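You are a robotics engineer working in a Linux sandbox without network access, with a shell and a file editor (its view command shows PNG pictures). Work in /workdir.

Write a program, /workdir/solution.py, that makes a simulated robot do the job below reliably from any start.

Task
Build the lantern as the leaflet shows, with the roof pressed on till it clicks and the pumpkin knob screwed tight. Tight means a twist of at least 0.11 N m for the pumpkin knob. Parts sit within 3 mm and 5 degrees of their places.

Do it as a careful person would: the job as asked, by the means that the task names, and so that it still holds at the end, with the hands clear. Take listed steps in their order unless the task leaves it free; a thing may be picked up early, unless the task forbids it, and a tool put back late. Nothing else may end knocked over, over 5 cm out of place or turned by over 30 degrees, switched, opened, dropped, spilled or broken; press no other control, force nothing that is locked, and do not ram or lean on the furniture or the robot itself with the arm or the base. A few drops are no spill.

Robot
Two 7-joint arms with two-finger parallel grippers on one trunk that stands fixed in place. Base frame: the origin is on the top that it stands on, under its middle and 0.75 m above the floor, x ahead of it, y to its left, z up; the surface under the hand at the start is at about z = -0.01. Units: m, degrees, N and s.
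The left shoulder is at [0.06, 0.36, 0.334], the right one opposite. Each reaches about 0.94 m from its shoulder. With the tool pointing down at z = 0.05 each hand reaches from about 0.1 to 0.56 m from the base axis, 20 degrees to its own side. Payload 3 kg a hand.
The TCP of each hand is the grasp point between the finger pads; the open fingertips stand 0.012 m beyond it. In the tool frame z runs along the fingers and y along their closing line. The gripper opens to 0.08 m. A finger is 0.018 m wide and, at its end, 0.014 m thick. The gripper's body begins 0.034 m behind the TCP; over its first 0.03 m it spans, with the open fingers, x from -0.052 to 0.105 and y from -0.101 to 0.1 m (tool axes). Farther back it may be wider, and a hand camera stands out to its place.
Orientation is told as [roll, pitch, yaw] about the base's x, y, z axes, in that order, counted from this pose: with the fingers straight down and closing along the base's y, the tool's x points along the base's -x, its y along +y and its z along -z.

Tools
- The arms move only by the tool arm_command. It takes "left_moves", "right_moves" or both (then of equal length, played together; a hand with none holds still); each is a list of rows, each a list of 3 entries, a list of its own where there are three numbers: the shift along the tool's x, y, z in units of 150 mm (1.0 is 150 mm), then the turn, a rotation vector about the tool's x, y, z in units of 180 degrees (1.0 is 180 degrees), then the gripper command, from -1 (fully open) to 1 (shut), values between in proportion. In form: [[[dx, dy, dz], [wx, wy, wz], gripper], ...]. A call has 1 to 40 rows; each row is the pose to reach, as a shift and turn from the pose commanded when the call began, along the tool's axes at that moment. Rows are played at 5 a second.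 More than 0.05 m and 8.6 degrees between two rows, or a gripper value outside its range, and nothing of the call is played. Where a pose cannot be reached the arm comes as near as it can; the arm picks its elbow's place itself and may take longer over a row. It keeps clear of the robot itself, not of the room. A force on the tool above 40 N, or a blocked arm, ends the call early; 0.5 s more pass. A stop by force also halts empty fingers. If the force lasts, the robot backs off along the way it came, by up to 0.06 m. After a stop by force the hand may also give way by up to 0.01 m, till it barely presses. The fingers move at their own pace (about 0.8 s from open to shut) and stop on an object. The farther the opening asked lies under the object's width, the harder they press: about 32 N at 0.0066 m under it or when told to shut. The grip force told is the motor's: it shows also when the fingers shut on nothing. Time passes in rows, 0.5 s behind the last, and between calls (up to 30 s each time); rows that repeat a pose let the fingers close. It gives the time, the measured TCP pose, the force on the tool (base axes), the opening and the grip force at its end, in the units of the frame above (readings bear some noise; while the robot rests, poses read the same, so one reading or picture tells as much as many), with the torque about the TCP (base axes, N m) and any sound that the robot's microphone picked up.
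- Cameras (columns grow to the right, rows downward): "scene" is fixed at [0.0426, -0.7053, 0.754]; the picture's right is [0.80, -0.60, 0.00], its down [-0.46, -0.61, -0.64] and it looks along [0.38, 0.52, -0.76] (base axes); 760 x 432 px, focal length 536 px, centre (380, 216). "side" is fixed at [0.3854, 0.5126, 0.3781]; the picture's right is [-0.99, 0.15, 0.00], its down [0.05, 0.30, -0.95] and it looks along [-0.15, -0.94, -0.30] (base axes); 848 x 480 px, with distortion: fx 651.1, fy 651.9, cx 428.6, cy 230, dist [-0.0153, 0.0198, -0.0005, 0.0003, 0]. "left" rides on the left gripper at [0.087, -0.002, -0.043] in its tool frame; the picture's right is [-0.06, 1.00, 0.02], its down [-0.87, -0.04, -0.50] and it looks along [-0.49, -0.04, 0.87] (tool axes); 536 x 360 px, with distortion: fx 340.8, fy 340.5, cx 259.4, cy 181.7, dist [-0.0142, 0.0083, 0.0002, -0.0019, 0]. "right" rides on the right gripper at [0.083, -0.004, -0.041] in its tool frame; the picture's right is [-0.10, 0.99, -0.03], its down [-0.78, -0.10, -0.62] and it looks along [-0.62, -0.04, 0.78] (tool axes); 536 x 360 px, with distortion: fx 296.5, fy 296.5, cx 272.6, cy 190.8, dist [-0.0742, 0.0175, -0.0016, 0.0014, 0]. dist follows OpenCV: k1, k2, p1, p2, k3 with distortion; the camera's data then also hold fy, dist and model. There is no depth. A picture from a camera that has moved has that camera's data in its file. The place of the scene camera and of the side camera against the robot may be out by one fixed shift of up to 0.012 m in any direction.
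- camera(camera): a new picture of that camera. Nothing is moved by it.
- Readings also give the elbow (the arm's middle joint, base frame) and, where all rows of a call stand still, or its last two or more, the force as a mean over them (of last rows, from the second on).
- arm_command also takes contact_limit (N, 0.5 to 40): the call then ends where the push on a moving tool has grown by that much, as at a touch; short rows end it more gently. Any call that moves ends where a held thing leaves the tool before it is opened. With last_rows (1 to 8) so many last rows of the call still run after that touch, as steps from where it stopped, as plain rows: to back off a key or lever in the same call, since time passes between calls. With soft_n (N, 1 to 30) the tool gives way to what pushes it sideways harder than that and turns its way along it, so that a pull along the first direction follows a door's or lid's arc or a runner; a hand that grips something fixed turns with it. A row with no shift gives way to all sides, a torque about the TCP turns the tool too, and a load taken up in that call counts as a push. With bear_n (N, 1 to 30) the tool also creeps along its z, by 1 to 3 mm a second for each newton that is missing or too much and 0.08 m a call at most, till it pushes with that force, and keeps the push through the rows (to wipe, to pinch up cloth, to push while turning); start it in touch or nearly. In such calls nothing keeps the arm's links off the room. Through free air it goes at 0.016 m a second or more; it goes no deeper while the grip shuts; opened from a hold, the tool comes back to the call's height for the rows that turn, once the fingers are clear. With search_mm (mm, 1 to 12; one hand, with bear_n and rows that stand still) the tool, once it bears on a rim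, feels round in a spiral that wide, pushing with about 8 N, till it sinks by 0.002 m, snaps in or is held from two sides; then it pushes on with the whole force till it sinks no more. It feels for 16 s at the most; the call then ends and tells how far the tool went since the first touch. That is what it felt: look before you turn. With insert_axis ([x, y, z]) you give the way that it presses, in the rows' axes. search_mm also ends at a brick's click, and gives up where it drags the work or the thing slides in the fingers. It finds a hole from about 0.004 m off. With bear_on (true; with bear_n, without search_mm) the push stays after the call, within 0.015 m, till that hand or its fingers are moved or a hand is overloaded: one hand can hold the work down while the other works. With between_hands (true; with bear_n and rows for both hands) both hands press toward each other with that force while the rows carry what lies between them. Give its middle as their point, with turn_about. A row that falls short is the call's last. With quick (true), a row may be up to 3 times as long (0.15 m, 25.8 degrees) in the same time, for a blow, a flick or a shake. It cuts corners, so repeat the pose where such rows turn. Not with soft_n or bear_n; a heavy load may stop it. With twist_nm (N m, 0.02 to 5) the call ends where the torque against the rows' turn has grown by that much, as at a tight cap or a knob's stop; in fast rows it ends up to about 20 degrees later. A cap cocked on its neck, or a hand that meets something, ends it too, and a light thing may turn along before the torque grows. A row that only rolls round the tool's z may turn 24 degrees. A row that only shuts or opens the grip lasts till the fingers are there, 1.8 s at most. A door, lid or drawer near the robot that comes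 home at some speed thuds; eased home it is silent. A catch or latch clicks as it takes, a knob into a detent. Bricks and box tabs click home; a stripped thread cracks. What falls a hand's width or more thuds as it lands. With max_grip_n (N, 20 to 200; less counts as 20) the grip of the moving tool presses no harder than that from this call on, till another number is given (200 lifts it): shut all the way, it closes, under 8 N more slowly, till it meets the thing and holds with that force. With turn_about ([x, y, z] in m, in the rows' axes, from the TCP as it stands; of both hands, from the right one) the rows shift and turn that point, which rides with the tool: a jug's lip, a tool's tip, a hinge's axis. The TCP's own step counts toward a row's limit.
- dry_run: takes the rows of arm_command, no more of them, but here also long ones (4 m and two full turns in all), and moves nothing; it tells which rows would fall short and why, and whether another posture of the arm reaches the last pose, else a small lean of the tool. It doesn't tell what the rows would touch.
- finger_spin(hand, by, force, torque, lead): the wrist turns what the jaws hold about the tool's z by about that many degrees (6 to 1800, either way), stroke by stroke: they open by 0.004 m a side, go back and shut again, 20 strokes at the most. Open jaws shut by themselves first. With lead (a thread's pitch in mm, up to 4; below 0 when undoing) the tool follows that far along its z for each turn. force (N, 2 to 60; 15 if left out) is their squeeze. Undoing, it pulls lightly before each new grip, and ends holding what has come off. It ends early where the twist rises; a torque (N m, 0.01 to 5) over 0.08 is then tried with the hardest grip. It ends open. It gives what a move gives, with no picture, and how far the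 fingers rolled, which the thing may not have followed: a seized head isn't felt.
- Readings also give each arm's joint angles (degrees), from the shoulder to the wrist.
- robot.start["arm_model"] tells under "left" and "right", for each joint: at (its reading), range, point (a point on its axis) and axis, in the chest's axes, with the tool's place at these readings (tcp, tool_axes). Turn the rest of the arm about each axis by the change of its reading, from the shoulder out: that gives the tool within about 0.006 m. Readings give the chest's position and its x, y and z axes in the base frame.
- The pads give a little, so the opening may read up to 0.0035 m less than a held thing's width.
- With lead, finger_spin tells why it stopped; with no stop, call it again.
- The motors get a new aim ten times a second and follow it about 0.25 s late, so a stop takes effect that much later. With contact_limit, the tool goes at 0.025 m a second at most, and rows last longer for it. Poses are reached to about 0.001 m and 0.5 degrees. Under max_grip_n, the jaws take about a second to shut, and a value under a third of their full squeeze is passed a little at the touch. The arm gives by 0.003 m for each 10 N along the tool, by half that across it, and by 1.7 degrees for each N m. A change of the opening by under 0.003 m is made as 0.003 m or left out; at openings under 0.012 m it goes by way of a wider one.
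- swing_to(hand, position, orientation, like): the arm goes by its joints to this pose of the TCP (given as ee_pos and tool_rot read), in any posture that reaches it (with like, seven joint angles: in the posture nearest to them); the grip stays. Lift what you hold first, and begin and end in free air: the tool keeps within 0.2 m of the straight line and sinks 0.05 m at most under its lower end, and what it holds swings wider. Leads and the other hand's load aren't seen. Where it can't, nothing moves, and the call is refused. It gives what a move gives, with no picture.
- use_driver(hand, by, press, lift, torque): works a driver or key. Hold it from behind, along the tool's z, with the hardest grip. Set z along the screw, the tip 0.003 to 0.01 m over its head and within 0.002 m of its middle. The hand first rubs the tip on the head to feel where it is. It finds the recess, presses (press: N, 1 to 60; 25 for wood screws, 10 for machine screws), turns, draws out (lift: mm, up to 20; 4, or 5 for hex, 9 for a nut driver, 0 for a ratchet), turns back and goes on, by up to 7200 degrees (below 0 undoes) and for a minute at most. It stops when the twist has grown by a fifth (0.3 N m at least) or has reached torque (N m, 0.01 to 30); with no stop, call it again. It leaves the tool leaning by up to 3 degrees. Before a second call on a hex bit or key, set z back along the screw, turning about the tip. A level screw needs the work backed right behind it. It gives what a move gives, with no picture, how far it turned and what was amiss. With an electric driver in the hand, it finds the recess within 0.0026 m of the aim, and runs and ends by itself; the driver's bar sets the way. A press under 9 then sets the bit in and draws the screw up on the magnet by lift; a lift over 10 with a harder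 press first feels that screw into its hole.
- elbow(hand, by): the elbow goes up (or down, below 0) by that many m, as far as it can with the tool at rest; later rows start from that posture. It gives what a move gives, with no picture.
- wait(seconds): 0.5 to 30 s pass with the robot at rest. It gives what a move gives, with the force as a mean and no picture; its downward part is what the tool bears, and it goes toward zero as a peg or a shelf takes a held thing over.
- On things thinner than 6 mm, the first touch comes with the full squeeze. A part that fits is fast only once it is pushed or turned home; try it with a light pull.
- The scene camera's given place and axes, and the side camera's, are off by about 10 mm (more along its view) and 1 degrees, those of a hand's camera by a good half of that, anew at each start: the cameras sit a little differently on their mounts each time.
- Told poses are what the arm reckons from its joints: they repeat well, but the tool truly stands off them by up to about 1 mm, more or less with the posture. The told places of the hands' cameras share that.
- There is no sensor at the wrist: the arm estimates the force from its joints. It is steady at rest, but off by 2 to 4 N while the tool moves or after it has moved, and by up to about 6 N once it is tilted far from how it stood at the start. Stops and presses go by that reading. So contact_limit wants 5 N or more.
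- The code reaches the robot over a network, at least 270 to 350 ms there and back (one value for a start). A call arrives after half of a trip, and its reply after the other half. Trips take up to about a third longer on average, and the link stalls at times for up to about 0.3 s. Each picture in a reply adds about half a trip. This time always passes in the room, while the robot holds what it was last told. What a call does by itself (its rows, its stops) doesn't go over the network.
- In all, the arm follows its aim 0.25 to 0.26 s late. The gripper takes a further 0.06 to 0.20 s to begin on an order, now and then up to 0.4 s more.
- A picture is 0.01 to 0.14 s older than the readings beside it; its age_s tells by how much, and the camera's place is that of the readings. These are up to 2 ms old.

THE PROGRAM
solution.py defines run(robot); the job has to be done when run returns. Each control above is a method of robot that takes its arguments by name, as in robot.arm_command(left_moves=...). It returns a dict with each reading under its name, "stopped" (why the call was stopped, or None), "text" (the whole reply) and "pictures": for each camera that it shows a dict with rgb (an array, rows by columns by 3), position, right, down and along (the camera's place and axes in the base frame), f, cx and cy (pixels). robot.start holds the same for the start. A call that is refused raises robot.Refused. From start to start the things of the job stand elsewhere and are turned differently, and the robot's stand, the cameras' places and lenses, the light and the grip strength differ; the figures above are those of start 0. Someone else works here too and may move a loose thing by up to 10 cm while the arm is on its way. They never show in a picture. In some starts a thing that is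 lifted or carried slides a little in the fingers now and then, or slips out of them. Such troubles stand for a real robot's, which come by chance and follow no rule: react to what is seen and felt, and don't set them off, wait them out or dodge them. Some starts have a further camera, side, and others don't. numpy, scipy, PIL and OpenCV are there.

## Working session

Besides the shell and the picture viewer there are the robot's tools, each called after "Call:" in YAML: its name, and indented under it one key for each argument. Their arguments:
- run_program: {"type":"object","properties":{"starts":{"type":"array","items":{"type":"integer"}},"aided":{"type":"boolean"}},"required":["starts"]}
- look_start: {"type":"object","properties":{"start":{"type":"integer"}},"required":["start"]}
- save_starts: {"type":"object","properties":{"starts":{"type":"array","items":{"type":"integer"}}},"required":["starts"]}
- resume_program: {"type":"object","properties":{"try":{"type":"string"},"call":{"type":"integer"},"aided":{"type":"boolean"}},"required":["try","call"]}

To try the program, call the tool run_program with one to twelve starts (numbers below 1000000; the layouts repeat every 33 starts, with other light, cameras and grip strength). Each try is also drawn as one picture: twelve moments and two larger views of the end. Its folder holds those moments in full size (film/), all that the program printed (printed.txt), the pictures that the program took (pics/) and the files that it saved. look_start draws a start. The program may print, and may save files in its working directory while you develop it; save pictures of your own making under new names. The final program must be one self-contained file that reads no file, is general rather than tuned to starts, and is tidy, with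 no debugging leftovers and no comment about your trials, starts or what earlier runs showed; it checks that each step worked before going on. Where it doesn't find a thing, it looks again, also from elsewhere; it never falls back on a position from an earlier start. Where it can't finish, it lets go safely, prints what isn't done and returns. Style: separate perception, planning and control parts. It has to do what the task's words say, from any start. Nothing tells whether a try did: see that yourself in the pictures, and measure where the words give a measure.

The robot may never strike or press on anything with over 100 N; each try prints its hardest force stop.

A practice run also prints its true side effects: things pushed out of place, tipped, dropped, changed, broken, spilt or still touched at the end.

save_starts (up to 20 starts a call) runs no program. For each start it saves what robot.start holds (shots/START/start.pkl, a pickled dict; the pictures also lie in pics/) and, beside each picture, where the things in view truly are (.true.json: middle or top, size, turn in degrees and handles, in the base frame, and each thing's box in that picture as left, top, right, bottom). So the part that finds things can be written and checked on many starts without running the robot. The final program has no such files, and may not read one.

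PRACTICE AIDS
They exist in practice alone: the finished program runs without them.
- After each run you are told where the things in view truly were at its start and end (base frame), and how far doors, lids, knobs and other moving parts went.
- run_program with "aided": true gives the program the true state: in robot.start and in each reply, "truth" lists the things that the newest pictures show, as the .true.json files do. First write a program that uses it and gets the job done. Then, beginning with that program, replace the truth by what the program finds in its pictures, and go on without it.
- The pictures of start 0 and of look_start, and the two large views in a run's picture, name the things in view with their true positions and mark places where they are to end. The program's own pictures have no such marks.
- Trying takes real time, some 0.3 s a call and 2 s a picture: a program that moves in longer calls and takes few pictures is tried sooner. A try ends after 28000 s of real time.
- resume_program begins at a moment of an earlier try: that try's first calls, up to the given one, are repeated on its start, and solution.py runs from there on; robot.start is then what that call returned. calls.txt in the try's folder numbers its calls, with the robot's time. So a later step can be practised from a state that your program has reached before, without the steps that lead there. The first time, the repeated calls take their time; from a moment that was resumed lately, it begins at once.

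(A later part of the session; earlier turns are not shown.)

```bash
cd /workdir && cat src/24_search* src/26_relief* src/28_scene* src/30_space*
```

```text
# What gives a part away from afar: colours, the height at which they show, and their patch's size.
CUES = {"frame": ((GOLD, 0.02, 0.016), (BLACK, 0.014, 0.035)),
        "holder": tuple((colour, 0.055, 0.06) for colour in PANES.values()),
        "roof": ((BLACK, 0.015, 0.035),), "candle": ((CREAM, 0.035, 0.014),), "knob": ((ORANGE, 0.013, 0.011),)}
SYMMETRY = {"frame": 4, "roof": 4, "candle": 24, "knob": 24, "holder": 2, **dict.fromkeys(PANES, 2)}
IN_HOLDER = spread(1.5, 0.7, 0.7, 5, 0.3, 0.7)
CONFIRMED, STILL_THERE = 0.55, 0.42  # shares of an outline: to find a part, and to keep it


def on_table(name):
    return spread(6, 6, 0.2, yaw=6 * (SYMMETRY[name] < 24))


def table_grid(corners, cell, z):
    xs, ys = (np.arange(low, high, cell) for low, high in np.transpose(corners))
    return np.stack(np.meshgrid(xs, ys, [z], indexing="ij"), -1)[:, :, 0]


def colour_at(belief, views, colour, points):
    """How much the points show the colour, as a mean over the views that see them."""
    total, count = np.zeros((2,) + points.shape[:-1])
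    for view in views:
        pixels, shown = view.project(belief.camera(view), points)
        if shown.any():
            total[shown] += likeness(colour, view.colours(pixels[shown]))
            count += shown
    return total / np.maximum(count, min(2, len(views)))


def likely_spots(belief, views, name, count, cell=0.005):
    """The places on the table that have the most of the part's colours in a patch of its size."""
    grid = table_grid(TABLE, cell, belief.place("table")[2, 3])
    cue = 1.0
    for colour, height, size in CUES[name]:
        like = colour_at(belief, views, colour, grid + height * UP)
        patch, around = (ndimage.gaussian_filter(like, k * size / cell) for k in (1, 1.8))
        cue = cue * np.maximum(patch - around, 0.1 * patch)
    peaks = (cue == ndimage.maximum_filter(cue, 9)) & (cue > 0.1 ** len(CUES[name]) * cue.max())
    return grid[peaks][np.argsort(-cue[peaks])[:count]]


def nearest_views(belief, views, spot, count):
    """The views that show the place best."""
    ring = spot + turn(2, np.arange(8) * np.pi / 4) @ (0.04, 0, 0.03)
    merit = np.array([view.project(belief.camera(view), ring)[1].mean() ** 2
                      / np.linalg.norm(belief.camera(view)[:3, 3] - spot) for view in views])
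    return [views[k] for k in np.argsort(-merit)[:count] if merit[k] > 0]


def best_overlay(belief, views, shape, guesses):
    """The guessed pose, and shift of it, whose outline best divides the shape's colours from others."""
    span = 0.35 * shape.radius + 0.005
    shifts = table_grid([(-span, -span), (span, span)], span / 6.5, 0.0).reshape(-1, 3)
    scores = np.zeros((len(guesses), len(shifts)))
    for (k, guess), view in itertools.product(enumerate(guesses), views):
        camera = belief.camera(view)
        rim = span / 8
        points, outward, colours = shape.outline(apply(inverse(guess), camera[:3, 3]), shape.radius / 8, rim)
        sides = apply(guess, [points - rim * outward, points + rim * outward])
        pixels, shown = view.project(camera, np.swapaxes(sides, 0, 1)[:, :, None] + shifts)
        like = likenesses(colours, view.colours(pixels))
        scores[k] += ((like[:, 0] - like[:, 1]) * shown.all(1)).mean(0)
    k, shift = np.unravel_index(scores.argmax(), scores.shape)
    return shifted(guesses[k], shifts[shift])


def fill_holder(belief, views, panes):
    """Puts each pane into the holder's slot that shows its colour."""
    upper_half = np.array(list(itertools.product(np.linspace(-0.04, 0.04, 7), (-0.003, 0.003), (0.06, 0.072))))
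    spots = np.array([apply(belief.place("holder") @ slot, upper_half) for slot in HOLDER_SLOTS])
    match = np.array([colour_at(belief, views, PANES[pane], spots).mean(1) for pane in panes])
    for pane, slot in zip(panes, linear_sum_assignment(-match)[1]):
        belief.put(pane, "holder", HOLDER_SLOTS[slot], IN_HOLDER)


def group_of(belief, name):
    """The part with all that it carries: their names, and one shape for them."""
    if name not in belief.poses:
        return ([name, *PANES], FULL_HOLDER) if name == "holder" else ([name], SHAPES[name])
    group, back = [part for part in belief.parts() if name in belief.chain(part)], inverse(belief.place(name))
    return group, Shape(*(Solid(solid.colour, apply(back @ belief.place(part), solid.corners))
                          for part in group for solid in SHAPES[part].solids))


def find(prior, views, name):
    """Searches the table for a part. Returns the belief with it, or None."""
    group, shape = group_of(prior, name)
    spots, yaws = likely_spots(prior, views, name, 10), np.arange(0, 2 * np.pi / SYMMETRY[name], 15 * DEG)
    if name in prior.poses and len(group) > 1:
        spots = prior.place(name)[:3, 3] + table_grid([(-0.1, -0.1), (0.11, 0.11)], 0.066, 0.0).reshape(-1, 3)
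        yaws = yaw_of(prior.place(name)) + np.arange(-3, 4) * 15 * DEG
    taken, found = [prior.place(part)[:3, 3] for part in prior.children("table") if part != name], []
    for spot in spots:
        near = nearest_views(prior, views, spot, 5)
        if not near or any(np.linalg.norm(spot - place) < 0.03 for place in taken):
            continue
        guess = best_overlay(prior, near[:3], shape, pose(spot, turn(2, yaws)))
        belief = prior.copy()
        belief.put(name, "table", inverse(belief.place("table")) @ guess, on_table(name))
        if name == "holder" and name not in prior.poses:
            fill_holder(belief, near, list(PANES))
        elif name == "holder":
            for pane in belief.children(name):
                belief.loosen(pane, IN_HOLDER)
        belief, tally = fit(belief, near, group, (10, 7, 4, 2, 2))
        if max(in_view(belief, view, name) for view in near) > 0.75:
            found.append((np.mean([support(counts) for counts in tally.values() if counts.any()] or [0]), belief))
    share, belief = max(found, key=lambda entry: entry[0], default=(0, None))
    DEBUG("find", name, [entry[0] for entry in found])
    return belief if share > CONFIRMED else None


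def texture(view):
    """The picture at half size with its shading taken out."""
    small = cv2.pyrDown(view.light) ** (1 / GAMMA)
    return small - cv2.GaussianBlur(small, (0, 0), 3)


def stereo_points(belief, view, partners, levels):
    """The view's edges in space, where two partner views agree on their height."""
    def pooled(a, b):
        return cv2.blur(cv2.transform(a * b, np.ones((1, 3))), (7, 7))

    camera, pixels, own = belief.camera(view), view.grid(2), texture(view)
    half, energy = np.diag([0.5, 0.5, 1.0]), pooled(own, own)
    rays = camera[:3, :3] @ np.linalg.inv(half @ view.lens)
    match = np.zeros((len(partners) + 1, len(levels)) + own.shape[:2], np.float32)
    for k, partner in enumerate(partners):
        there, image = belief.camera(partner), texture(partner)
        for i, z in enumerate(levels):
            plane = np.eye(3) + np.outer(camera[:3, 3] - there[:3, 3], UP) / (z - camera[2, 3])
            moved = cv2.warpPerspective(image, half @ partner.lens @ there[:3, :3].T @ plane @ rays,
                                        own.shape[1::-1], flags=cv2.INTER_LINEAR | cv2.WARP_INVERSE_MAP)
            match[k, i] = 2 * pooled(own, moved) / (energy + pooled(moved, moved) + 0.001)
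    match = np.sort(match, axis=0)[-2:].mean(0)
    heights, top = levels[match.argmax(0)], match.max(0)
    rival = np.where(abs(levels[:, None, None] - heights) > 0.025, match, -1).max(0)
    slope = np.sqrt((np.array(np.gradient(own, axis=(0, 1))) ** 2).sum((0, 3)))
    free = sample(cv2.erode(view.robot_depth, np.ones((5, 5))), pixels / view.COARSE, cv2.INTER_NEAREST) > 1
    sure = (top > 0.7) & (rival < top - 0.15) & free & (slope > 0.4 * cv2.dilate(slope, np.ones((11, 11))))
    return view.on_level(camera, pixels[sure], heights[sure, None])


def find_board(points, level, rng):
    """The largest leaning board among the points: (points on all of its face, which points it explains)."""
    trios = points[rng.integers(len(points), size=(600, 1)).repeat(3, 1)]
    trios[:, 1:] = points[cKDTree(points).query(trios[:, 1:] + rng.normal(0, 0.06, (600, 2, 3)))[1]]
    normals = unit(np.cross(trios[:, 1] - trios[:, 0], trios[:, 2] - trios[:, 0]))
    close = abs(points @ normals.T - (normals * trios[:, 0]).sum(1)) < 0.004
    on = close[:, (close.sum(0) * (abs(abs(normals[:, 2]) - 0.6) < 0.15)).argmax()]
    for _ in range(3):
        if on.sum() < 80:
            return None
        middle = points[on].mean(0)
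        normal = np.linalg.svd(points[on] - middle, full_matrices=False)[2][2]
        across = unit(np.cross(normal, UP))
        side, off = (points - middle) @ across, abs((points - middle) @ normal)
        marks = np.sort(side[off < 0.005])
        run = max(np.split(marks, np.flatnonzero(np.diff(marks) > 0.07) + 1), key=len)
        on = (off < 0.005) & (side >= run[0]) & (side <= run[-1])
    nearby = (off < 0.02) & (side > run[0] - 0.01) & (side < run[-1] + 0.01)
    if np.ptp(run) < 0.1 or on.sum() < 0.6 * nearby.sum() or abs(normal[2]) > 0.8:
        return None
    rise = np.cross(normal, across)
    sides, heights = np.meshgrid(np.arange(run[0], run[-1], 0.008), np.arange(level, TALLEST, 0.007))
    face = middle + sides.reshape(-1, 1) * across + (heights.reshape(-1, 1) - middle[2]) * rise / rise[2]
    return face, nearby


def map_clutter(belief, views, robot_balls, rng):
    """Points on all that stands on the table besides the parts and the robot.

    Leaflets are completed to their full height. Other things count as twice as tall
    as they are seen to be, since thin rods on top of them may have been missed.
    """
    level = belief.place("table")[2, 3]
    levels = level + 0.5 - 1 / np.linspace(1 / 0.51, 1 / (0.5 - TALLEST), 90)
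    points = np.vstack([stereo_points(belief, view, [v for v in views[max(k - 2, 0):k + 3]
                                                     if v is not view and v.hand == view.hand], levels)
                        for k, view in enumerate(views)])
    points = points[points[:, 2] > level + 0.007]
    points = points[cKDTree(points).query(points, 12)[0][:, -1] < 0.012]
    points = thinned(points, 0.005)
    points = points[between(np.pad(points, ((0, 0), (0, 1)))[:, None], robot_balls) > 0.025]
    for part in belief.children("table"):
        local, shape = apply(inverse(belief.place(part)), points), group_of(belief, part)[1]
        points = points[((local < shape.low - 0.018) | (local > shape.high + 0.018)).any(1)]
    faces = []
    while len(points) > 150 and (board := find_board(points, level, rng)):
        faces.append(board[0])
        points = points[~board[1]]
    columns = [points + np.outer(points[:, 2] - level, UP) * share for share in np.linspace(-0.5, 1, 7)]
    return np.vstack(faces + [thinned(np.vstack(columns), 0.008)])


class Scene:
    """What is known about the table: where the parts are and what else stands there."""

    STANCE = spread(0.5, 0.5, 0.5, 0.08, 0.08, 0.08)
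    GRIP = spread(0.5, 0.1, 0.5, 0.15, 0.5, 0.15)
    SEATED = spread(0.5, 0.5, 3, 0.7, 0.7, 0.5)

    def __init__(self):
        self.belief, self.stances, self.serial = Belief(), {}, itertools.count()
        self.clutter, self.homes, self.taken_from, self.excuse = np.zeros((0, 3)), {}, None, 0.0
        self.belief.put("table", None, pose((0, 0, -0.005)), spread(0, 0, 8))
        for hand in HANDS:
            self.belief.put(hand, None, pose(), spread(4, 4, 5, 0.5, 0.5, 0.5))

    def level(self):
        return self.belief.place("table")[2, 3]

    def seat(self, name):
        return self.belief.place(SEATS[name][0]) @ SEATS[name][1]

    def place(self, name):
        """The part's pose; a pane that leans in the holder gives way, and counts as upright."""
        place = self.belief.place(name)
        if self.belief.parents[name] != "holder":
            return place
        return upright(*apply(place, 0.005 * UP) - 0.005 * UP, yaw_of(place))

    def base_of(self, name):
        """The thing on the table that carries the part, or the part itself."""
        return self.belief.chain(name)[1]

    def held(self, hand):
        """The part in this hand, if any."""
        holds = hand in self.stances and self.belief.parents.get("grip") == self.stances[hand][0]
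        return self.belief.children("grip")[0] if holds else None

    def grasp(self, name):
        """The tool's pose in the frame of the part that it holds."""
        return inverse(self.belief.poses["grip"] @ self.belief.poses[name])

    def stand(self, hand, q, told):
        """Notes a hand's posture. The error of its told pose changes as far as the posture does."""
        belief, node = self.belief, next(self.serial)
        if hand in self.stances:
            old, old_q, old_told = self.stances[hand]
            share = np.exp(-np.linalg.norm(q - old_q) / (200 * DEG) - 0.01)
            kept = blend(pose(), inverse(old_told) @ belief.poses[old], share)
            belief.put(node, None, told @ kept, self.STANCE * np.sqrt(1 - share ** 2))
            belief.inherit(node, old, share)
            belief.parents = {child: node if parent == old else parent for child, parent in belief.parents.items()}
        else:
            belief.put(node, None, told, self.STANCE)
        self.stances[hand] = node, q, told
        return node

    def take(self, hand, name, grasp):
        self.taken_from = self.belief.parents[name], self.belief.poses[name]
        self.belief.put("grip", self.stances[hand][0], pose(), self.GRIP)
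        self.belief.put(name, "grip", inverse(grasp), np.zeros(6))
        self.unsettle(name)

    def leave(self, name, parent, local):
        """Notes that the held part now stands on the table or in another part."""
        self.belief.put(name, parent, local, on_table(name) if parent == "table" else self.SEATED / (1 + 2 * (name == "knob")))
        self.belief.drop("grip")

    def unsettle(self, name, scale=1.0):
        """Allows for the part to have slipped in the fingers or to have been nudged."""
        parent = self.belief.parents[name]
        if parent == "grip":
            self.belief.loosen("grip", scale * spread(2, 0, 2, pitch=0.3 if name == "knob" else 3))
            self.belief.loosen(name, scale * spread(0, 0, 0, yaw=4 * (name == "roof")))
        else:
            self.belief.loosen(self.base_of(name), scale * 0.3 * on_table(self.base_of(name)))
            if parent != "table":
                self.belief.loosen(name, min(scale, 1) * (IN_HOLDER if parent == "holder" else self.SEATED))

    def update(self, views, names):
        """Takes in the views. Returns those of the named parts, and of their bases, that should show but do not."""
        trials, parents = [], self.belief.parents
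        bases = [self.base_of(name) for name in names if parents[name] != "grip"]
        for scale, reaches in ((0, (12, 8, 5, 3, 2, 2)), (3, (30, 22, 15, 10, 6, 3, 2, 2))):
            for name in names:
                self.unsettle(name, scale)
            belief, tally = fit(self.belief, views, self.belief.parts(), reaches)
            DEBUG("update", views, belief, tally, names)
            shares = {part: support(counts, self.excuse if parents[part] == "table" else 0.7) for part, counts in tally.items()}
            shown = [part for part, counts in tally.items() if counts[:, 1].sum() > 20]
            sought = [part for part in (*bases, *names) if part in shown or part in bases and part in names]
            trials.append((sum(support(tally[part]) for part in sought) - 0.03 * scale, self.belief.copy(), reaches, belief, shares))
            if all(support(tally[part]) > CONFIRMED for part in sought):
                break
        _, prior, reaches, self.belief, shares = max(trials, key=lambda trial: trial[0])
        confirmed = [part for part, share in shares.items() if share > STILL_THERE]
        if set(shown) - set(confirmed):
            self.belief = fit(prior, views, confirmed, reaches)[0]
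        return [part for part in sought if part not in confirmed]

    def lower(self, name, depth):
        """Notes that the part should have sunk by that much."""
        self.belief.poses[name] = shifted(self.belief.poses[name], -depth * UP)
        self.belief.loosen(name, np.pad((0.2, 0.2, 0.7), (0, 3)) * depth)

    def turned_along(self, views, angle):
        """Follows the frame, which may have turned clockwise by up to that angle. Returns how far it did."""
        self.age()
        before, trials = self.belief.poses["frame"], []
        group = [part for part in self.belief.parts() if "frame" in self.belief.chain(part)]
        for guess in np.arange(0, max(angle - 8 * DEG, -85 * DEG), -8 * DEG):
            prior = self.belief.copy()
            prior.poses["frame"] = before @ pose(rot=turn(2, guess))
            prior.loosen("frame", 0.3 * on_table("frame"))
            belief, tally = fit(prior, views, group, (12, 8, 5, 3, 2, 2))
            trials.append((support(np.vstack(list(tally.values()))), belief))
            DEBUG("update", views, belief, tally, [])
            if trials[-1][0] > 0.62:
                break
        self.belief = max(trials, key=lambda trial: trial[0])[1]
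        return wrap(yaw_of(inverse(before) @ self.belief.poses["frame"]), np.pi / 2)

    def age(self):
        """Lets old measurements fade, so that an error in them does not last."""
        belief, current = self.belief, [stance[0] for stance in self.stances.values()]
        for node in [node for node in belief.poses if isinstance(node, int) and node not in current]:
            belief.drop(node)
        for part in belief.children("table"):
            belief.loosen(part, 0.015 * on_table(part))
        for pane in belief.children("holder"):
            belief.loosen(pane, 0.25 * IN_HOLDER)

    def search(self, views, name):
        """Looks for a part anywhere on the table."""
        belief = find(self.belief, views, name)
        if belief:
            self.belief, self.homes[name] = belief, belief.place(name)[:3, 3]
        return belief is not None

    def obstacles(self, without=()):
        """Points on everything, but for the given nodes and what they carry."""
        belief = self.belief
        return np.vstack([self.clutter] + [apply(self.place(part), SHAPES[part].skin) for part in belief.parts()
                                           if not set(belief.chain(part)) & set(without)])


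# ======================================================================================
# PLANNING
# ======================================================================================

def crowding(room, least, plenty):
    """A cost that is 0 with plenty of room, 1 with the least, and infinite below that."""
    return np.where(room < least, np.inf, ramp(room, plenty, least) ** 2)


def best_of_each(index, cost, count):
    """Positions of the cheapest finite entries for each value of the index."""
    order = np.lexsort((cost, index))
    rank = np.arange(len(order)) - np.searchsorted(index[order], index[order])
    return order[(rank < count) & np.isfinite(cost[order])]


def joint_steps(start, end, step=3 * DEG):
    return np.linspace(start, end, int(abs(end - start).max() / step) + 2)


class Space:
    """Where one arm can go with its load, among points on the things and fixed balls of the robot."""

    PLENTY = 0.04

    def __init__(self, arm, opening, load, points, level, fixed, keep_out):
        self.arm, self.level, self.fixed, self.keep_out = arm, level, fixed, keep_out
        self.tool_balls, self.guard = np.vstack([arm.gripper(opening), *load]), arm.guard(opening)
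        self.tree = cKDTree(points, balanced_tree=False)
        self.top = points[:, 2].max(initial=level)

    def gaps(self, balls):
        """The gap between each ball and the table with the things on it."""
        gaps = np.minimum(balls[..., 2] - balls[..., 3] - self.level, self.PLENTY)
        low = balls[..., 2] - balls[..., 3] < self.top + self.PLENTY
        for chosen in (low & (balls[..., 3] < 0.025), low & (balls[..., 3] >= 0.025)):
            if chosen.any():
                near = balls[chosen]
                distance = self.tree.query(near[:, :3], eps=0.02,
                                           distance_upper_bound=near[:, 3].max() + self.PLENTY)[0]
                gaps[chosen] = np.minimum(gaps[chosen], distance - near[:, 3])
        return gaps

    def hand_room(self, tools):
        """The gap round the hand. The small balls are the fingertips, which need less of it."""
        balls = carried(tools, self.tool_balls)
        return np.min([(self.gaps(balls) * np.where(balls[..., 3] < 0.01, 3, 1)).min(-1),
                       between(balls, np.vstack([self.fixed, self.arm.foot])),
                       2 * between(carried(tools, self.guard), self.keep_out)], axis=0)

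    def arm_room(self, q):
        """The gap between the links and everything else, the arm's own hand included."""
        balls = self.arm.balls(q)
        shoulder, links, forearm = balls[..., :7, :], balls[..., 7:26, :], balls[..., 15:26, :]
        return np.min([self.gaps(links).min(-1), between(balls[..., :26, :], self.fixed),
                       between(forearm, np.vstack([self.arm.foot, self.keep_out])),
                       between(balls[..., 20:, :], shoulder),
                       (np.minimum(balls[..., :2] - FENCE[0], FENCE[1] - balls[..., :2])
                        - balls[..., 3:]).min((-1, -2))], axis=0)

    def awkwardness(self, q, roll=0.0):
        """The cost of a posture by itself; the last joint is to have that much roll to spare."""
        margins = np.minimum(q - self.arm.low, self.arm.high - q)
        margins[..., 6] -= roll
        return (crowding(margins, 1.5 * DEG, 20 * DEG).sum(-1) + crowding(-q[..., 3], 33 * DEG, 60 * DEG)
                + 0.25 * (q[..., 2] ** 2 + q[..., 4] ** 2) + 0.2 * ramp(margins[..., 6], 90 * DEG, 0))

    def reach(self, tracks, roll=0.0):
        """The cost of each track of tool poses, and the postures along it."""
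        room = self.hand_room(tracks[:, -1])
        room[room > 0] = self.hand_room(tracks[room > 0]).min(1)
        crowded = 2 * crowding(room, 0.002, 0.025)
        live = np.flatnonzero(np.isfinite(crowded))
        index, q = self.arm.solve(tracks[live, -1])
        eased = best_of_each(index, abs(q[:, 4]), 1)
        q = np.vstack([q, self.arm.untwisted(q[eased], tracks[live[index[eased]], -1])])
        index, cost = live[np.append(index, index[eased])], self.awkwardness(q, roll)
        costs, best = np.full(len(tracks), np.inf), np.zeros(tracks.shape[:2] + (7,))
        plain, rest = best_of_each(index, cost, 14), best_of_each(index, cost, 200)
        for tried in (plain, np.setdiff1d(rest, plain)[::2]):
            tried = tried[np.isinf(costs[index[tried]])]
            found, costs[found], best[found] = self._trace(tracks, index[tried], q[tried], roll)
        return costs + crowded, best

    def _trace(self, tracks, index, q, roll):
        """Follows the tracks back from postures at their ends: the index, cost and postures of the best for each."""
        postures, cost = np.repeat(q[:, None], tracks.shape[1], axis=1), np.zeros(len(q))
        for k in reversed(range(tracks.shape[1])):
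            q, reached = self.arm.follow(postures[:, k], tracks[index, k])
            here = self.awkwardness(q, roll) + crowding(self.arm_room(q), 0.012, self.PLENTY)
            postures[:, :k + 1], cost = q[:, None], np.maximum(cost, np.where(reached, here, np.inf))
            kept = best_of_each(index, cost, 6 if k else 1)
            index, cost, postures = index[kept], cost[kept], postures[kept]
        return index, cost, postures

    def swing_room(self, q):
        return np.minimum(self.arm_room(q), self.hand_room(self.arm.tool(q)))

    def route(self, start, goal, rng, avoided=()):
        """Postures to swing through, past the avoided ones and ending with the goal; None where no way is found."""
        ends = np.array([start, goal])
        end_rooms = self.swing_room(ends) - 0.002

        def clear(q):
            away = np.linalg.norm(q[:, None] - ends, axis=2)
            wide = [np.linalg.norm(q - bad, axis=1) > 0.5 * np.linalg.norm(bad - ends, axis=1).min() for bad in avoided]
            return np.all([self.swing_room(q) >= np.minimum((end_rooms + 0.03 * away).min(1), 0.025), *wide], axis=0)

        def joined(a, b):
            q = joint_steps(a, b)
            return bool(clear(q[len(q) // 8::len(q) // 4 + 1]).all() and clear(q).all())

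        if joined(start, goal):
            return [goal]
        low, high = self.arm.low + 10 * DEG, self.arm.high - 10 * DEG
        high[3] = -45 * DEG
        outbound, inbound = [], []
        for scatter in (10, 15, 20, 25, 30, 40, 50, 60):
            stops = start + rng.random((60, 1)) * (goal - start) + rng.normal(0, scatter * DEG, (60, 7))
            stops = stops.clip(low, high)
            stops = stops[clear(stops)]
            for stop in sorted(stops, key=lambda q: np.linalg.norm(q - ends, axis=1).sum()):
                leaves, arrives = joined(start, stop), joined(stop, goal)
                if leaves and arrives:
                    return [stop, goal]
                pairs = [(stop, q) for q in inbound[-8:]] * leaves + [(q, stop) for q in outbound[-8:]] * arrives
                for pair in pairs:
                    if joined(*pair):
                        return [*pair, goal]
                outbound += [stop] * leaves
                inbound += [stop] * arrives
        return None


def looking(eyes, target, downs):
    """Camera poses at the eyes that face the target, with the picture's down as near as can be to downs."""
    along = unit(target - eyes)
    right = unit(np.cross(downs, along))
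    return pose(eyes, np.stack([right, np.cross(along, right), along], axis=-1))


def survey_poses(arm):
    """Tool poses on a zigzag round the arm's foot, from the middle outward, looking down."""
    bearings = arm.outward * np.linspace(-75, 93, 13) * DEG
    radial = turn(2, bearings)[:, :, 0]
    outer = (np.arange(len(bearings)) % 2)[:, None]
    foot = arm.shoulder * (1, 1, 0)
    eyes, targets = foot + (0.26 + 0.07 * outer) * radial + 0.48 * UP, foot + (0.29 + 0.24 * outer) * radial
    over_table = (targets[:, 1] > TABLE[0, 1]) & (targets[:, 1] < TABLE[1, 1])
    return looking(eyes, targets, radial)[over_table] @ inverse(arm.bracket)
```

```bash
cd /workdir && cat src/32_planner* src/40_rig* src/42_mover*
```

```text
# height: of the grip on the part; width: of the part there; opening: of the fingers round it;
# lift: of the part over its seat when it arrives; entry: how deep it goes into the seat.
Handling = namedtuple("Handling", "height width opening lift entry")
HANDLING = {"candle": Handling(0.046, 0.038, 0.05, 0.11, RING_TOP - FLOOR),
            "roof": Handling(0.047, 0.035, 0.052, 0.05, POST_TOP - ROOF_SEAT),
            "knob": Handling(0.013, 0.03, 0.042, 0.045, STUD_TOP - BOSS_TOP),
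            **dict.fromkeys(PANES, Handling(0.065, 0.003, 0.026, 0.11, POST_TOP - FLOOR))}
APPROACH, NEAR, HOP = 0.085, 0.03, 0.015
STROKE, LEAD = np.linspace(60, -60, 7) * DEG, MM / (2 * np.pi)  # the knob's turn for each grip, and its thread

# A hand holds the named part with the grasp and brings it to the place; the postures start with a hover.
Move = namedtuple("Move", "cost hand name grasp place postures")


def cheapest(moves):
    return min(filter(None, moves), key=lambda move: move.cost, default=None)


def price(move, most=np.inf):
    return most if move is None else min(move.cost, most)


def grasps(name):
    """The ways to hold a part, plainest first: their costs, and tool poses all round it in its frame."""
    if name in PANES:
        tilts, rolls, shifts, depths = (0, 10, 20, 30, 45), (0,), (0, 15, 28), (0, 6)
    elif name == "knob":
        tilts, rolls, shifts, depths = (0, 10, 18, 24, 28, 36, 44, 52), (0, 8), (0, 4), (3.5, 8)
    elif name == "candle":
        tilts, rolls, shifts, depths = (0, 15, 25, 35, 45, 60), (0,), (0, 4), (0, 7)
    else:
        tilts, rolls, shifts, depths = (0, 10, 20), (0,), (0,), (0, 2.5)
    both_ways = (np.unique(np.outer(values, (-1, 1))) for values in (tilts, rolls, shifts))
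    tilt, roll, shift, depth = np.array(list(itertools.product(*both_ways, depths))).T
    costs = 0.3 * (tilt != 0) + (tilt / 40) ** 2 + abs(roll) / 15 + np.sqrt(abs(shift) / 30) + (depth - depths[0]) / 8
    holds = (pose(np.outer(shift, (MM, 0, 0)) + HANDLING[name].height * UP, turn(0, roll * DEG) @ turn(1, tilt * DEG))
             @ pose(np.outer(depth, MM * UP), TOOL_DOWN))
    turns = pose(rot=turn(2, np.linspace(0, 2 * np.pi, 2 if name in PANES else 24, endpoint=False)))
    return np.sort(costs), turns @ holds[np.argsort(costs), None]


def plain_grasp(name):
    return grasps(name)[1][0, 0]


def batches(costs, size):
    """Slices of growing length through rising costs, each with its least cost."""
    start = 0
    while start < len(costs):
        yield costs[start], slice(start, start + size)
        start, size = start + size, 2 * size


def alike(name, place):
    """The poses in which the part looks the same as in this one."""
    return place @ pose(rot=turn(2, np.linspace(0, 2 * np.pi, SYMMETRY[name], endpoint=False)))


def backed(tool, distance):
    return tool @ pose(-distance * UP)


class Planner:
    """Chooses hands, grasps, postures and points of view."""

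    def __init__(self, arms, scene):
        self.arms, self.scene = arms, scene
        self.refused = {hand: [] for hand in HANDS}
        shapes = np.array([(0, -25, 0, -115, 0, 95, 0), (0, -10, 0, -50, 0, 80, 0)]) * DEG
        self.parks = {hand: np.array([shape + np.eye(7)[0] * arm.outward * bearing * DEG
                                      for shape in shapes for bearing in (0, 25, 50, 75, 100)])
                      for hand, arm in arms.items()}

    def space(self, hand, opening, other_q=None, without=()):
        """The room for one arm and its load; with no posture given, the other arm is expected to make way."""
        arm, neighbour, scene = self.arms[hand], self.arms[other(hand)], self.scene
        fixed, held = [POLE, neighbour.foot], scene.held(hand)
        if other_q is not None:
            fixed.append(neighbour.balls(other_q).reshape(-1, 4) + (0, 0, 0, 0.01))
        load = carried(inverse(scene.grasp(held)), SHAPES[held].balls) if held and held not in without else []
        points = np.vstack([scene.obstacles([held, *without]), POLE_FOOT.skin, arm.plate, neighbour.plate])
        return Space(arm, opening, load, points, scene.level() if len(scene.clutter) else TALLEST,
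                     np.vstack(fixed), np.vstack([arm.keep_out, neighbour.keep_out]))

    def room_between(self, hand, postures, other_postures):
        """The gap between a run of postures of the hand's arm and each of the other arm's postures."""
        balls = self.arms[hand].balls(postures)
        return np.stack([between(balls, rest).min(-1) for rest in self.arms[other(hand)].balls(other_postures)], -1)

    def resting_postures(self, hand, q, other_postures):
        """The postures in which the arm is out of the other's way, best first."""
        parks = self.parks[hand]
        costs = (3 * crowding(self.room_between(other(hand), other_postures, parks), 0.02, 0.15)
                 + 0.3 * np.linalg.norm(parks - q, axis=1))
        return parks[np.argsort(costs)[:np.isfinite(costs).sum()]]

    def _reach(self, hand, space, track, roll=0.0):
        tracks = np.stack(track, -3)
        flat = tracks.reshape((-1,) + tracks.shape[-3:])
        costs, postures = space.reach(flat, roll)
        live = np.isfinite(costs)
        costs[live] += crowding(self.room_between(hand, postures[live], self.parks[other(hand)]).max(-1), 0.025, 0.07)
        for tool in self.refused[hand]:
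            costs += 8 * ramp(np.linalg.norm((flat[:, -1] - tool) * (1, 1, 1, 15), axis=(1, 2)), 0.5, 0)
        return costs.reshape(tracks.shape[:-3]), postures.reshape(tracks.shape[:-2] + (7,))

    def _picks(self, hand, space, name, source, holds):
        tools = source @ holds
        costs, postures = self._reach(hand, space, [backed(tools, APPROACH), backed(tools, NEAR),
                                                    shifted(tools, HOP * UP), tools])
        live = np.isfinite(costs) & (tools[..., 2, 2] > -0.999) & (name not in PANES)
        for distance in (NEAR, APPROACH):
            swept = carried(shifted(source, HOP * UP - distance * tools[live, :3, 2]), SHAPES[name].balls)
            costs[live] += crowding(space.gaps(swept).min(-1), -0.003, 0.005)
        return costs, postures

    def _placings(self, hand, space, name, tools, final):
        screwed = final and name == "knob"
        track = [shifted(tools, share * HANDLING[name].lift * UP) for share in (1, 0.4, 0)]
        costs, postures = self._reach(hand, space, track, screwed * (STROKE[0] + 10 * DEG))
        if final and name in ("roof", "knob"):
            square = (tools[..., 2, 2] < -np.cos(7 * DEG))
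            costs += np.where(square, 0, np.inf if screwed else 4)
        if screwed:
            costs += crowding(space.hand_room(tools[..., None, :, :] @ pose(rot=turn(2, STROKE))).min(-1), 0.003, 0.025)
        return costs, postures

    def transfer(self, name, source, goal, final=True):
        """The best way to take the part at the source and set it down at the goal; either may be left out."""
        best, (style_costs, styles) = None, grasps(name)
        spaces = {hand: self.space(hand, HANDLING[name].opening, without=[name]) for hand in HANDS}
        if name == "knob" and final and goal is not None:
            style_costs, styles = style_costs[:1], styles[:1]
        for (least, batch), (hand, space) in itertools.product(batches(style_costs, 1), spaces.items()):
            if least > price(best):
                break
            holds = styles[batch]
            costs, postures = np.zeros(holds.shape[:2]), np.zeros(holds.shape[:2])
            if source is not None:
                costs, postures = self._picks(hand, space, name, source, holds)
            live = np.isfinite(costs).any(1)
            if goal is not None and live.any():
                ends = self._placings(hand, space, name, goal @ holds[live], final)[0]
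                costs[live] += np.tile(ends.reshape(len(ends), SYMMETRY[name], -1).min(1), SYMMETRY[name])
            costs += style_costs[batch, None]
            k = np.unravel_index(costs.argmin(), costs.shape)
            if costs[k] < price(best):
                best = Move(costs[k], hand, name, holds[k], goal, postures[k])
        return best

    def free_spots(self, name, count):
        """Places where the part could stand clear of everything and is easy to reach."""
        spots = table_grid([(0.1, -0.75), (0.46, 0.3)], 0.01, self.scene.level()).reshape(-1, 3)
        points = np.vstack([self.scene.obstacles([name]), POLE_FOOT.skin] + [arm.plate for arm in self.arms.values()])
        room = cKDTree(points[:, :2]).query(spots[:, :2])[0] - np.linalg.norm(SHAPES[name].skin[:, :2], axis=1).max()
        reaches = np.array([np.linalg.norm((spots - arm.shoulder)[:, :2], axis=1) for arm in self.arms.values()])
        cost = crowding(room, 0.01, 0.07) + crowding(reaches.min(0), 0.2, 0.34) + ramp(reaches.max(0), 0.68, 0.79)
        chosen = []
        while len(chosen) < count and np.isfinite(cost).any():
            chosen.append(spots[cost.argmin()])
            cost[np.linalg.norm(spots - chosen[-1], axis=1) < 0.07] = np.inf
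        return [pose(spot) for spot in chosen]

    def relay(self, name):
        """The best way to bring the part to a free spot from which it can be fitted."""
        source, seat = self.scene.place(name), self.scene.seat(name)
        onward = [(price(self.transfer(name, spot, seat)), spot) for spot in self.free_spots(name, 8)]
        best, pick = None, price(self.transfer(name, source, None))
        for cost, spot in sorted(onward, key=lambda entry: entry[0]):
            if cost + pick + 1 < price(best):
                move = self.transfer(name, source, spot, False)
                if cost + price(move) < price(best):
                    best = move._replace(cost=cost + move.cost)
        return best

    def trouble(self, name):
        """How hard it is to get the part to its seat. Only a pane cannot be set down on the way."""
        source, seat = self.scene.place(name), self.scene.seat(name)
        ends = [(source, seat)] if name in PANES else [(source, None), (None, seat)]
        return sum(price(self.transfer(name, *pair), 20) * (1 + (pair[0] is None)) for pair in ends)

    def _drag(self, handle, shift):
        source, (style_costs, holds) = self.scene.place(handle), grasps(handle)
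        tools, moves = source @ holds[:15], []
        for hand in HANDS:
            track = [backed(tools, APPROACH), shifted(backed(tools, APPROACH), shift), shifted(tools, shift), tools]
            costs, postures = self._reach(hand, self.space(hand, HANDLING[handle].opening, without=[handle]), track)
            costs += style_costs[:15, None]
            moves += [Move(costs[k], hand, handle, holds[k], shifted(source, shift), postures[k])
                      for k in zip(*np.nonzero(costs < np.inf))]
        return moves

    def _shifts(self, carrier):
        """Shifts that keep the frame or the holder near its place and clear of other things."""
        place = self.scene.belief.place(carrier)
        homeward = (self.scene.homes[carrier] - place[:3, 3]) * (1, 1, 0)
        if carrier == "holder":
            shifts = np.outer((-0.04, -0.025, 0.025, 0.04), place[:3, 1])
        else:
            shifts = homeward + turn(2, np.arange(8) * np.pi / 4) @ (0.036, 0, 0)
        around = np.vstack([self.scene.obstacles([carrier]), POLE_FOOT.skin] + [a.plate for a in self.arms.values()])
        tree, skin = cKDTree(around[:, :2]), apply(place, SHAPES[carrier].balls[:, :3])
        least = min(tree.query(skin[:, :2])[0].min(), 0.012)
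        return [shift for shift in shifts if np.linalg.norm(shift - homeward) < 0.043
                and all(tree.query((skin + share * shift)[:, :2])[0].min() >= least for share in (0.5, 1))]

    def shove(self, name):
        """A short drag of the frame or the holder, by a part in it, that makes the part much easier to fit."""
        belief, options = self.scene.belief, []
        now = self.trouble(name)
        if now < (5 if name in PANES else 9):
            return None
        for carrier in ("holder", "frame"):
            if belief.children(carrier):
                start = belief.poses[carrier]
                for shift in self._shifts(carrier):
                    belief.poses[carrier] = shifted(start, shift)
                    options.append((self.trouble(name), carrier, shift))
                belief.poses[carrier] = start
        for trouble, carrier, shift in sorted(options, key=lambda option: option[0]):
            if trouble < now - 2:
                handles = ["roof"] if "roof" in belief.children(carrier) else belief.children(carrier)
                move = cheapest(move for handle in handles for move in self._drag(handle, shift))
                if price(move) < now - 1:
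                    return move
        return None

    def set_down(self, hand, name, grasp, place, final):
        """The best way for the hand to have the part at the place with that grasp, or None."""
        goals = alike(name, place)
        space = self.space(hand, HANDLING[name].width + 0.01, without=[name])
        costs, postures = self._placings(hand, space, name, goals @ grasp, final)
        k = costs.argmin()
        return Move(costs[k], hand, name, grasp, goals[k], postures[k]) if costs[k] < np.inf else None

    def viewpoints(self, hand, q, other_postures, targets, distance, wish):
        """Postures from which the hand's camera sees the target points, best first.

        The wish gives a cost to each direction from the targets to the camera.
        """
        arm, middle = self.arms[hand], targets.mean(0)
        space = self.space(hand, 0.08, other_postures)
        bearing, rise, far = np.array(list(itertools.product(
            np.arange(0, 360, 20) * DEG, np.array([14, 27, 42, 58, 75]) * DEG, (1, 1.3, 1.75)))).T
        outward = (turn(2, bearing) @ turn(1, -rise))[:, :, 0]
        eyes = middle + distance * far[:, None] * outward
        rays = targets[:, None] + np.linspace(0.05, 0.9, 16)[:, None] * (eyes[:, None] - targets)[:, :, None]
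        rays = np.pad(rays, ((0, 0),) * 3 + ((0, 1),))
        neighbour = self.arms[other(hand)]
        bodies = np.vstack([neighbour.foot, neighbour.balls(other_postures[-1], neighbour.hand)])
        hidden = (between(rays, bodies) < 0.003) | (space.gaps(rays[:, :, 7:]).min(-1) < 0.007)
        merits = np.repeat(wish(outward) + 5 * hidden.mean(1) + 1.5 * (far - 1), 6)
        rolls = pose(rot=turn(2, np.arange(6) * np.pi / 3))
        tools = (looking(eyes, middle, -UP)[:, None] @ rolls @ inverse(arm.bracket)).reshape(-1, 4, 4)
        merits += crowding(space.hand_room(tools), 0.02, space.PLENTY)
        order, found = np.argsort(merits)[:np.isfinite(merits).sum()], []
        for least, batch in batches(merits[order], 40):
            if sum(cost < least + 1 for cost, _ in found) >= 4:
                break
            costs, postures = space.reach(tools[order[batch], None])
            costs += merits[order[batch]] + 0.12 * np.linalg.norm(postures[:, 0] - q, axis=1)
            costs += crowding(space.arm_room(postures[:, 0]), 0.025, space.PLENTY)
            found += [entry for entry in zip(costs, postures[:, 0]) if entry[0] < np.inf]
        return [posture for _, posture in sorted(found, key=lambda entry: entry[0])[:6]]


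# ======================================================================================
# CONTROL
# ======================================================================================

class Setback(Exception):
    """A step did not work out; another attempt may."""


class Rig:
    """The robot's calls, in poses and metres."""

    GIVE = 0.0003  # metres for each newton along the tool

    def __init__(self, robot):
        self.robot, self.reading, self.clicked = robot, robot.start, False
        self.arms = {hand: Arm(hand, robot.start) for hand in HANDS}
        self.aim = {hand: self.tool(hand) for hand in HANDS}
        self.opening = {hand: self.width(hand) for hand in HANDS}

    def tool(self, hand):
        return tool_pose(self.reading, hand)

    def joints(self, hand):
        return self.arms[hand].from_reading(self.reading[hand + "_joint angles"])

    def width(self, hand):
        return self.reading[hand + "_gripper_width"]

    def force(self, hand):
        return np.array(self.reading[hand + "_contact_force"])

    def twist(self, hand):
        return self.reading[hand + "_torque"][2]

    def balls(self):
        return np.vstack([TRUNK] + [rows for hand, arm in self.arms.items()
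                                   for rows in (arm.foot, arm.balls(self.joints(hand), arm.gripper(self.width(hand))))])

    def rest(self, seconds=0.5):
        self.reading = self.robot.wait(seconds=seconds)

    def picture(self, hand):
        return self.robot.camera(camera=hand)["pictures"][hand]

    def _rows(self, hand, poses, step, hold):
        here, axes = self.aim[hand], self.aim[hand][:3, :3]
        rows, last, grip = [], np.zeros(6), float(np.clip(1 - self.opening[hand] / 0.04, -1, 1))
        for target in poses:
            move = np.append((target[:3, 3] - here[:3, 3]) @ axes, rot_log(axes.T @ target[:3, :3]))
            count = max(np.linalg.norm((move - last)[:3]) / step, np.linalg.norm((move - last)[3:]) / (8 * DEG))
            rows += list(np.linspace(last, move, int(count) + 2)[1:])
            last = move
        return {hand + "_moves": [[(row[:3] / 0.15).tolist(), (row[3:] / np.pi).tolist(), grip]
                                  for row in rows + [last] * hold]}

    def _call(self, control, **arguments):
        try:
            return control(**arguments)
        except self.robot.Refused as refusal:
            raise Setback(f"the robot refused: {refusal}") from None

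    def can_go(self, hand, *poses):
        reply = self._call(self.robot.dry_run, **self._rows(hand, poses, 0.02, 0))
        return not any("fall short" in key for key in reply)

    def go(self, hand, *poses, step=0.012, hold=1, **options):
        """Moves the tool in straight lines through the poses. Returns why it stopped early, if it did."""
        self.reading = self._call(self.robot.arm_command, **self._rows(hand, poses, step, hold), **options)
        self.clicked |= any(sound in str(self.reading.get("heard")) for sound in ("snap", "click"))
        stopped = self.reading["stopped"] or next((key for key in self.reading if "out of reach" in key), None)
        self.aim[hand] = self.tool(hand) if stopped else poses[-1]
        return stopped

    def grip(self, hand, opening):
        self.opening[hand] = opening
        self.go(hand, self.aim[hand])

    def swing(self, hand, stops):
        """Moves the joints straight through the postures. Returns the posture that it could not pass, if any."""
        arm, path = self.arms[hand], [self.joints(hand)]
        for stop in stops:
            path += list(np.linspace(path[-1], stop, int(abs(stop - path[-1])[:6].max() / (70 * DEG)) + 2)[1:])
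        for last, q in zip(path, path[1:]):
            tool = arm.tool(q)
            angles = Rotation.from_matrix(tool[:3, :3] @ TOOL_DOWN).as_euler("xyz", degrees=True)
            try:
                self.reading = self.robot.swing_to(hand=hand, position=tool[:3, 3].tolist(),
                                                   orientation=angles.tolist(), like=arm.to_reading(q).tolist())
            except self.robot.Refused:
                return (last + q) / 2
            self.aim[hand] = self.tool(hand)
            if self.reading["stopped"]:
                raise Setback(f"a swing fell short: {self.reading['stopped']}")
            if gap(self.tool(hand), tool)[0] > 0.01 or abs(self.joints(hand) - q)[[1, 3, 5]].max() > 12 * DEG:
                return (last + q) / 2
            self.aim[hand] = tool
        return None


class Mover:
    """Brings the arms from posture to posture, clear of the things and of each other."""

    def __init__(self, rig, scene, planner):
        self.rig, self.scene, self.planner = rig, scene, planner
        self.rng = np.random.default_rng(0)

    def note(self, hand):
        self.scene.stand(hand, self.rig.joints(hand), self.rig.tool(hand))

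    def space(self, hand):
        for side in filter(self.scene.held, HANDS):
            self.note(side)
        return self.planner.space(hand, self.rig.width(hand), self.rig.joints(other(hand)))

    def draw_back(self, hand):
        """Takes the hand up or back in a straight line, if that gives it more room."""
        rig, space, here = self.rig, self.space(hand), self.rig.aim[hand]
        slanted = turn(2, np.arange(8) * np.pi / 4) @ unit(np.array([1.0, 0, 1]))
        ways, lengths = np.vstack([UP, unit(UP - here[:3, 2]), -here[:3, 2], slanted]), np.arange(13) * 0.01
        tools = shifted(here, ways[:, None] * lengths[:, None]).reshape(-1, 4, 4)
        q, reached = space.arm.follow(np.tile(rig.joints(hand), (len(tools), 1)), tools)
        room = space.swing_room(q).reshape(len(ways), -1)
        fine = (reached & (space.arm.margin(q) > DEG) & (q[:, 3] < -30 * DEG)).reshape(room.shape)
        fine = np.cumprod(fine & (room > min(room[0, 0] - 0.004, 0.01)), axis=1) > 0
        merit = np.minimum(room, 0.03) - 0.02 * lengths
        merit[-len(slanted):] -= 0.008
        best = np.where(fine, merit, -1).argmax()
        if best % len(lengths):
            rig.go(hand, tools[best], hold=0)

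    def _swing(self, hand, goal):
        rig, avoided = self.rig, []
        while abs(goal - rig.joints(hand)).max() > DEG:
            self.draw_back(hand)
            route = self.space(hand).route(rig.joints(hand), goal, self.rng, avoided) if len(avoided) < 3 else None
            if route is None:
                return False
            avoided.append(rig.swing(hand, route))
            if avoided[-1] is None:
                break
        return True

    def park(self, hand, other_postures):
        """Rests the arm where it leaves room for these postures of the other."""
        parks = self.planner.resting_postures(hand, self.rig.joints(hand), other_postures)
        return any(self._swing(hand, q) for q in parks[self.space(hand).swing_room(parks) > 0.015][:3])

    def travel(self, hand, postures):
        """Swings to the first of the postures, with the other arm clear of them all."""
        rig, neighbour = self.rig, other(hand)
        for attempt in range(3):
            if attempt == 2:
                self.park(hand, np.vstack([rig.joints(neighbour), self.planner.parks[neighbour]]))
            if attempt:
                clear = self.park(neighbour, np.vstack([postures, rig.joints(hand)]))
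            else:
                clear = self.planner.room_between(hand, postures, rig.joints(neighbour)[None])[0] > 0.06
            if clear and self._swing(hand, postures[0]):
                return
        raise Setback(f"the {hand} arm finds no way")

    def visit(self, hand, postures):
        """Swings to the first of the postures to which there is a way, while the other arm stays."""
        return any(self._swing(hand, q) for q in postures)


class Watcher:
    """Points the hands' cameras at things and passes the pictures on to the scene."""

    def __init__(self, mover):
        self.mover, self.rig, self.scene, self.planner = mover, mover.rig, mover.scene, mover.planner

    def views(self, *hands):
        rig, views = self.rig, []
        rig.rest()
        for hand in hands:
            picture, bracket = rig.picture(hand), rig.arms[hand].bracket
            stance = self.scene.stand(hand, rig.joints(hand), camera_pose(picture) @ inverse(bracket))
            views.append(View(picture, hand, stance, bracket, rig.balls(), self.scene.belief.places()))
        return views

    def look(self, hands, *names):
        """Measures the parts afresh. Returns those that are not where they should be."""
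        views = self.views(*hands)
        self.scene.age()
        return self.scene.update(views, names)

    def sweep(self):
        """Pictures of the whole table from above."""
        views = []
        for hand, order in (("right", 1), ("left", -1)):
            if not self.scene.held(hand):
                costs, postures = self.planner.space(hand, 0.08).reach(survey_poses(self.rig.arms[hand])[::order, None])
                for track in postures[np.isfinite(costs)]:
                    self.mover.travel(hand, track)
                    views += self.views(hand)
        return views

    def survey(self):
        """Finds all parts and maps what else stands on the table."""
        scene, views = self.scene, self.sweep()
        missing = [name for name in CUES if name not in scene.belief.poses and not scene.search(views, name)]
        scene.update(views, [])
        bodies = np.vstack([TRUNK] + [arm.foot for arm in self.rig.arms.values()])
        scene.clutter = map_clutter(scene.belief, views, bodies, self.mover.rng)
        scene.age()
        if missing:
            raise Setback("not found: " + ", ".join(missing))

    def aim(self, hand, targets, distance, wish, other_postures=()):
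        """Brings the hand's camera to where it sees the targets; the other arm stays. Tells whether it could."""
        others = np.array([*other_postures, self.rig.joints(other(hand))])
        return self.mover.visit(hand, self.planner.viewpoints(hand, self.rig.joints(hand), others, targets, distance, wish))

    def relocate(self, name):
        """Finds a thing again that has moved: from above its last place, from the sides, then everywhere."""
        scene, rig, views, used = self.scene, self.rig, [], [-UP]
        last = scene.belief.place(name)[:3, 3]
        targets = last + turn(2, np.arange(4) * np.pi / 2) @ (0.05, 0, 0.05)
        hands = sorted((hand for hand in HANDS if not scene.held(hand)),
                       key=lambda hand: np.linalg.norm(rig.tool(hand)[:3, 3] - last))
        for hand in (hands[0], hands[0], hands[-1], hands[-1]):
            self.mover.park(other(hand), rig.joints(hand)[None])
            if self.aim(hand, targets, 0.36, lambda out: 6 * (1 - out[:, 2]) + 6 * ramp((out @ np.transpose(used)).max(1), 0.8, 1)):
                views += self.views(hand)
                used.append(unit(scene.belief.camera(views[-1])[:3, 3] - last))
                if len(views) > 1 and scene.search(views, name):
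                    return
        if not scene.search(views + self.sweep(), name):
            raise Setback(f"the {name} is not to be found")
```

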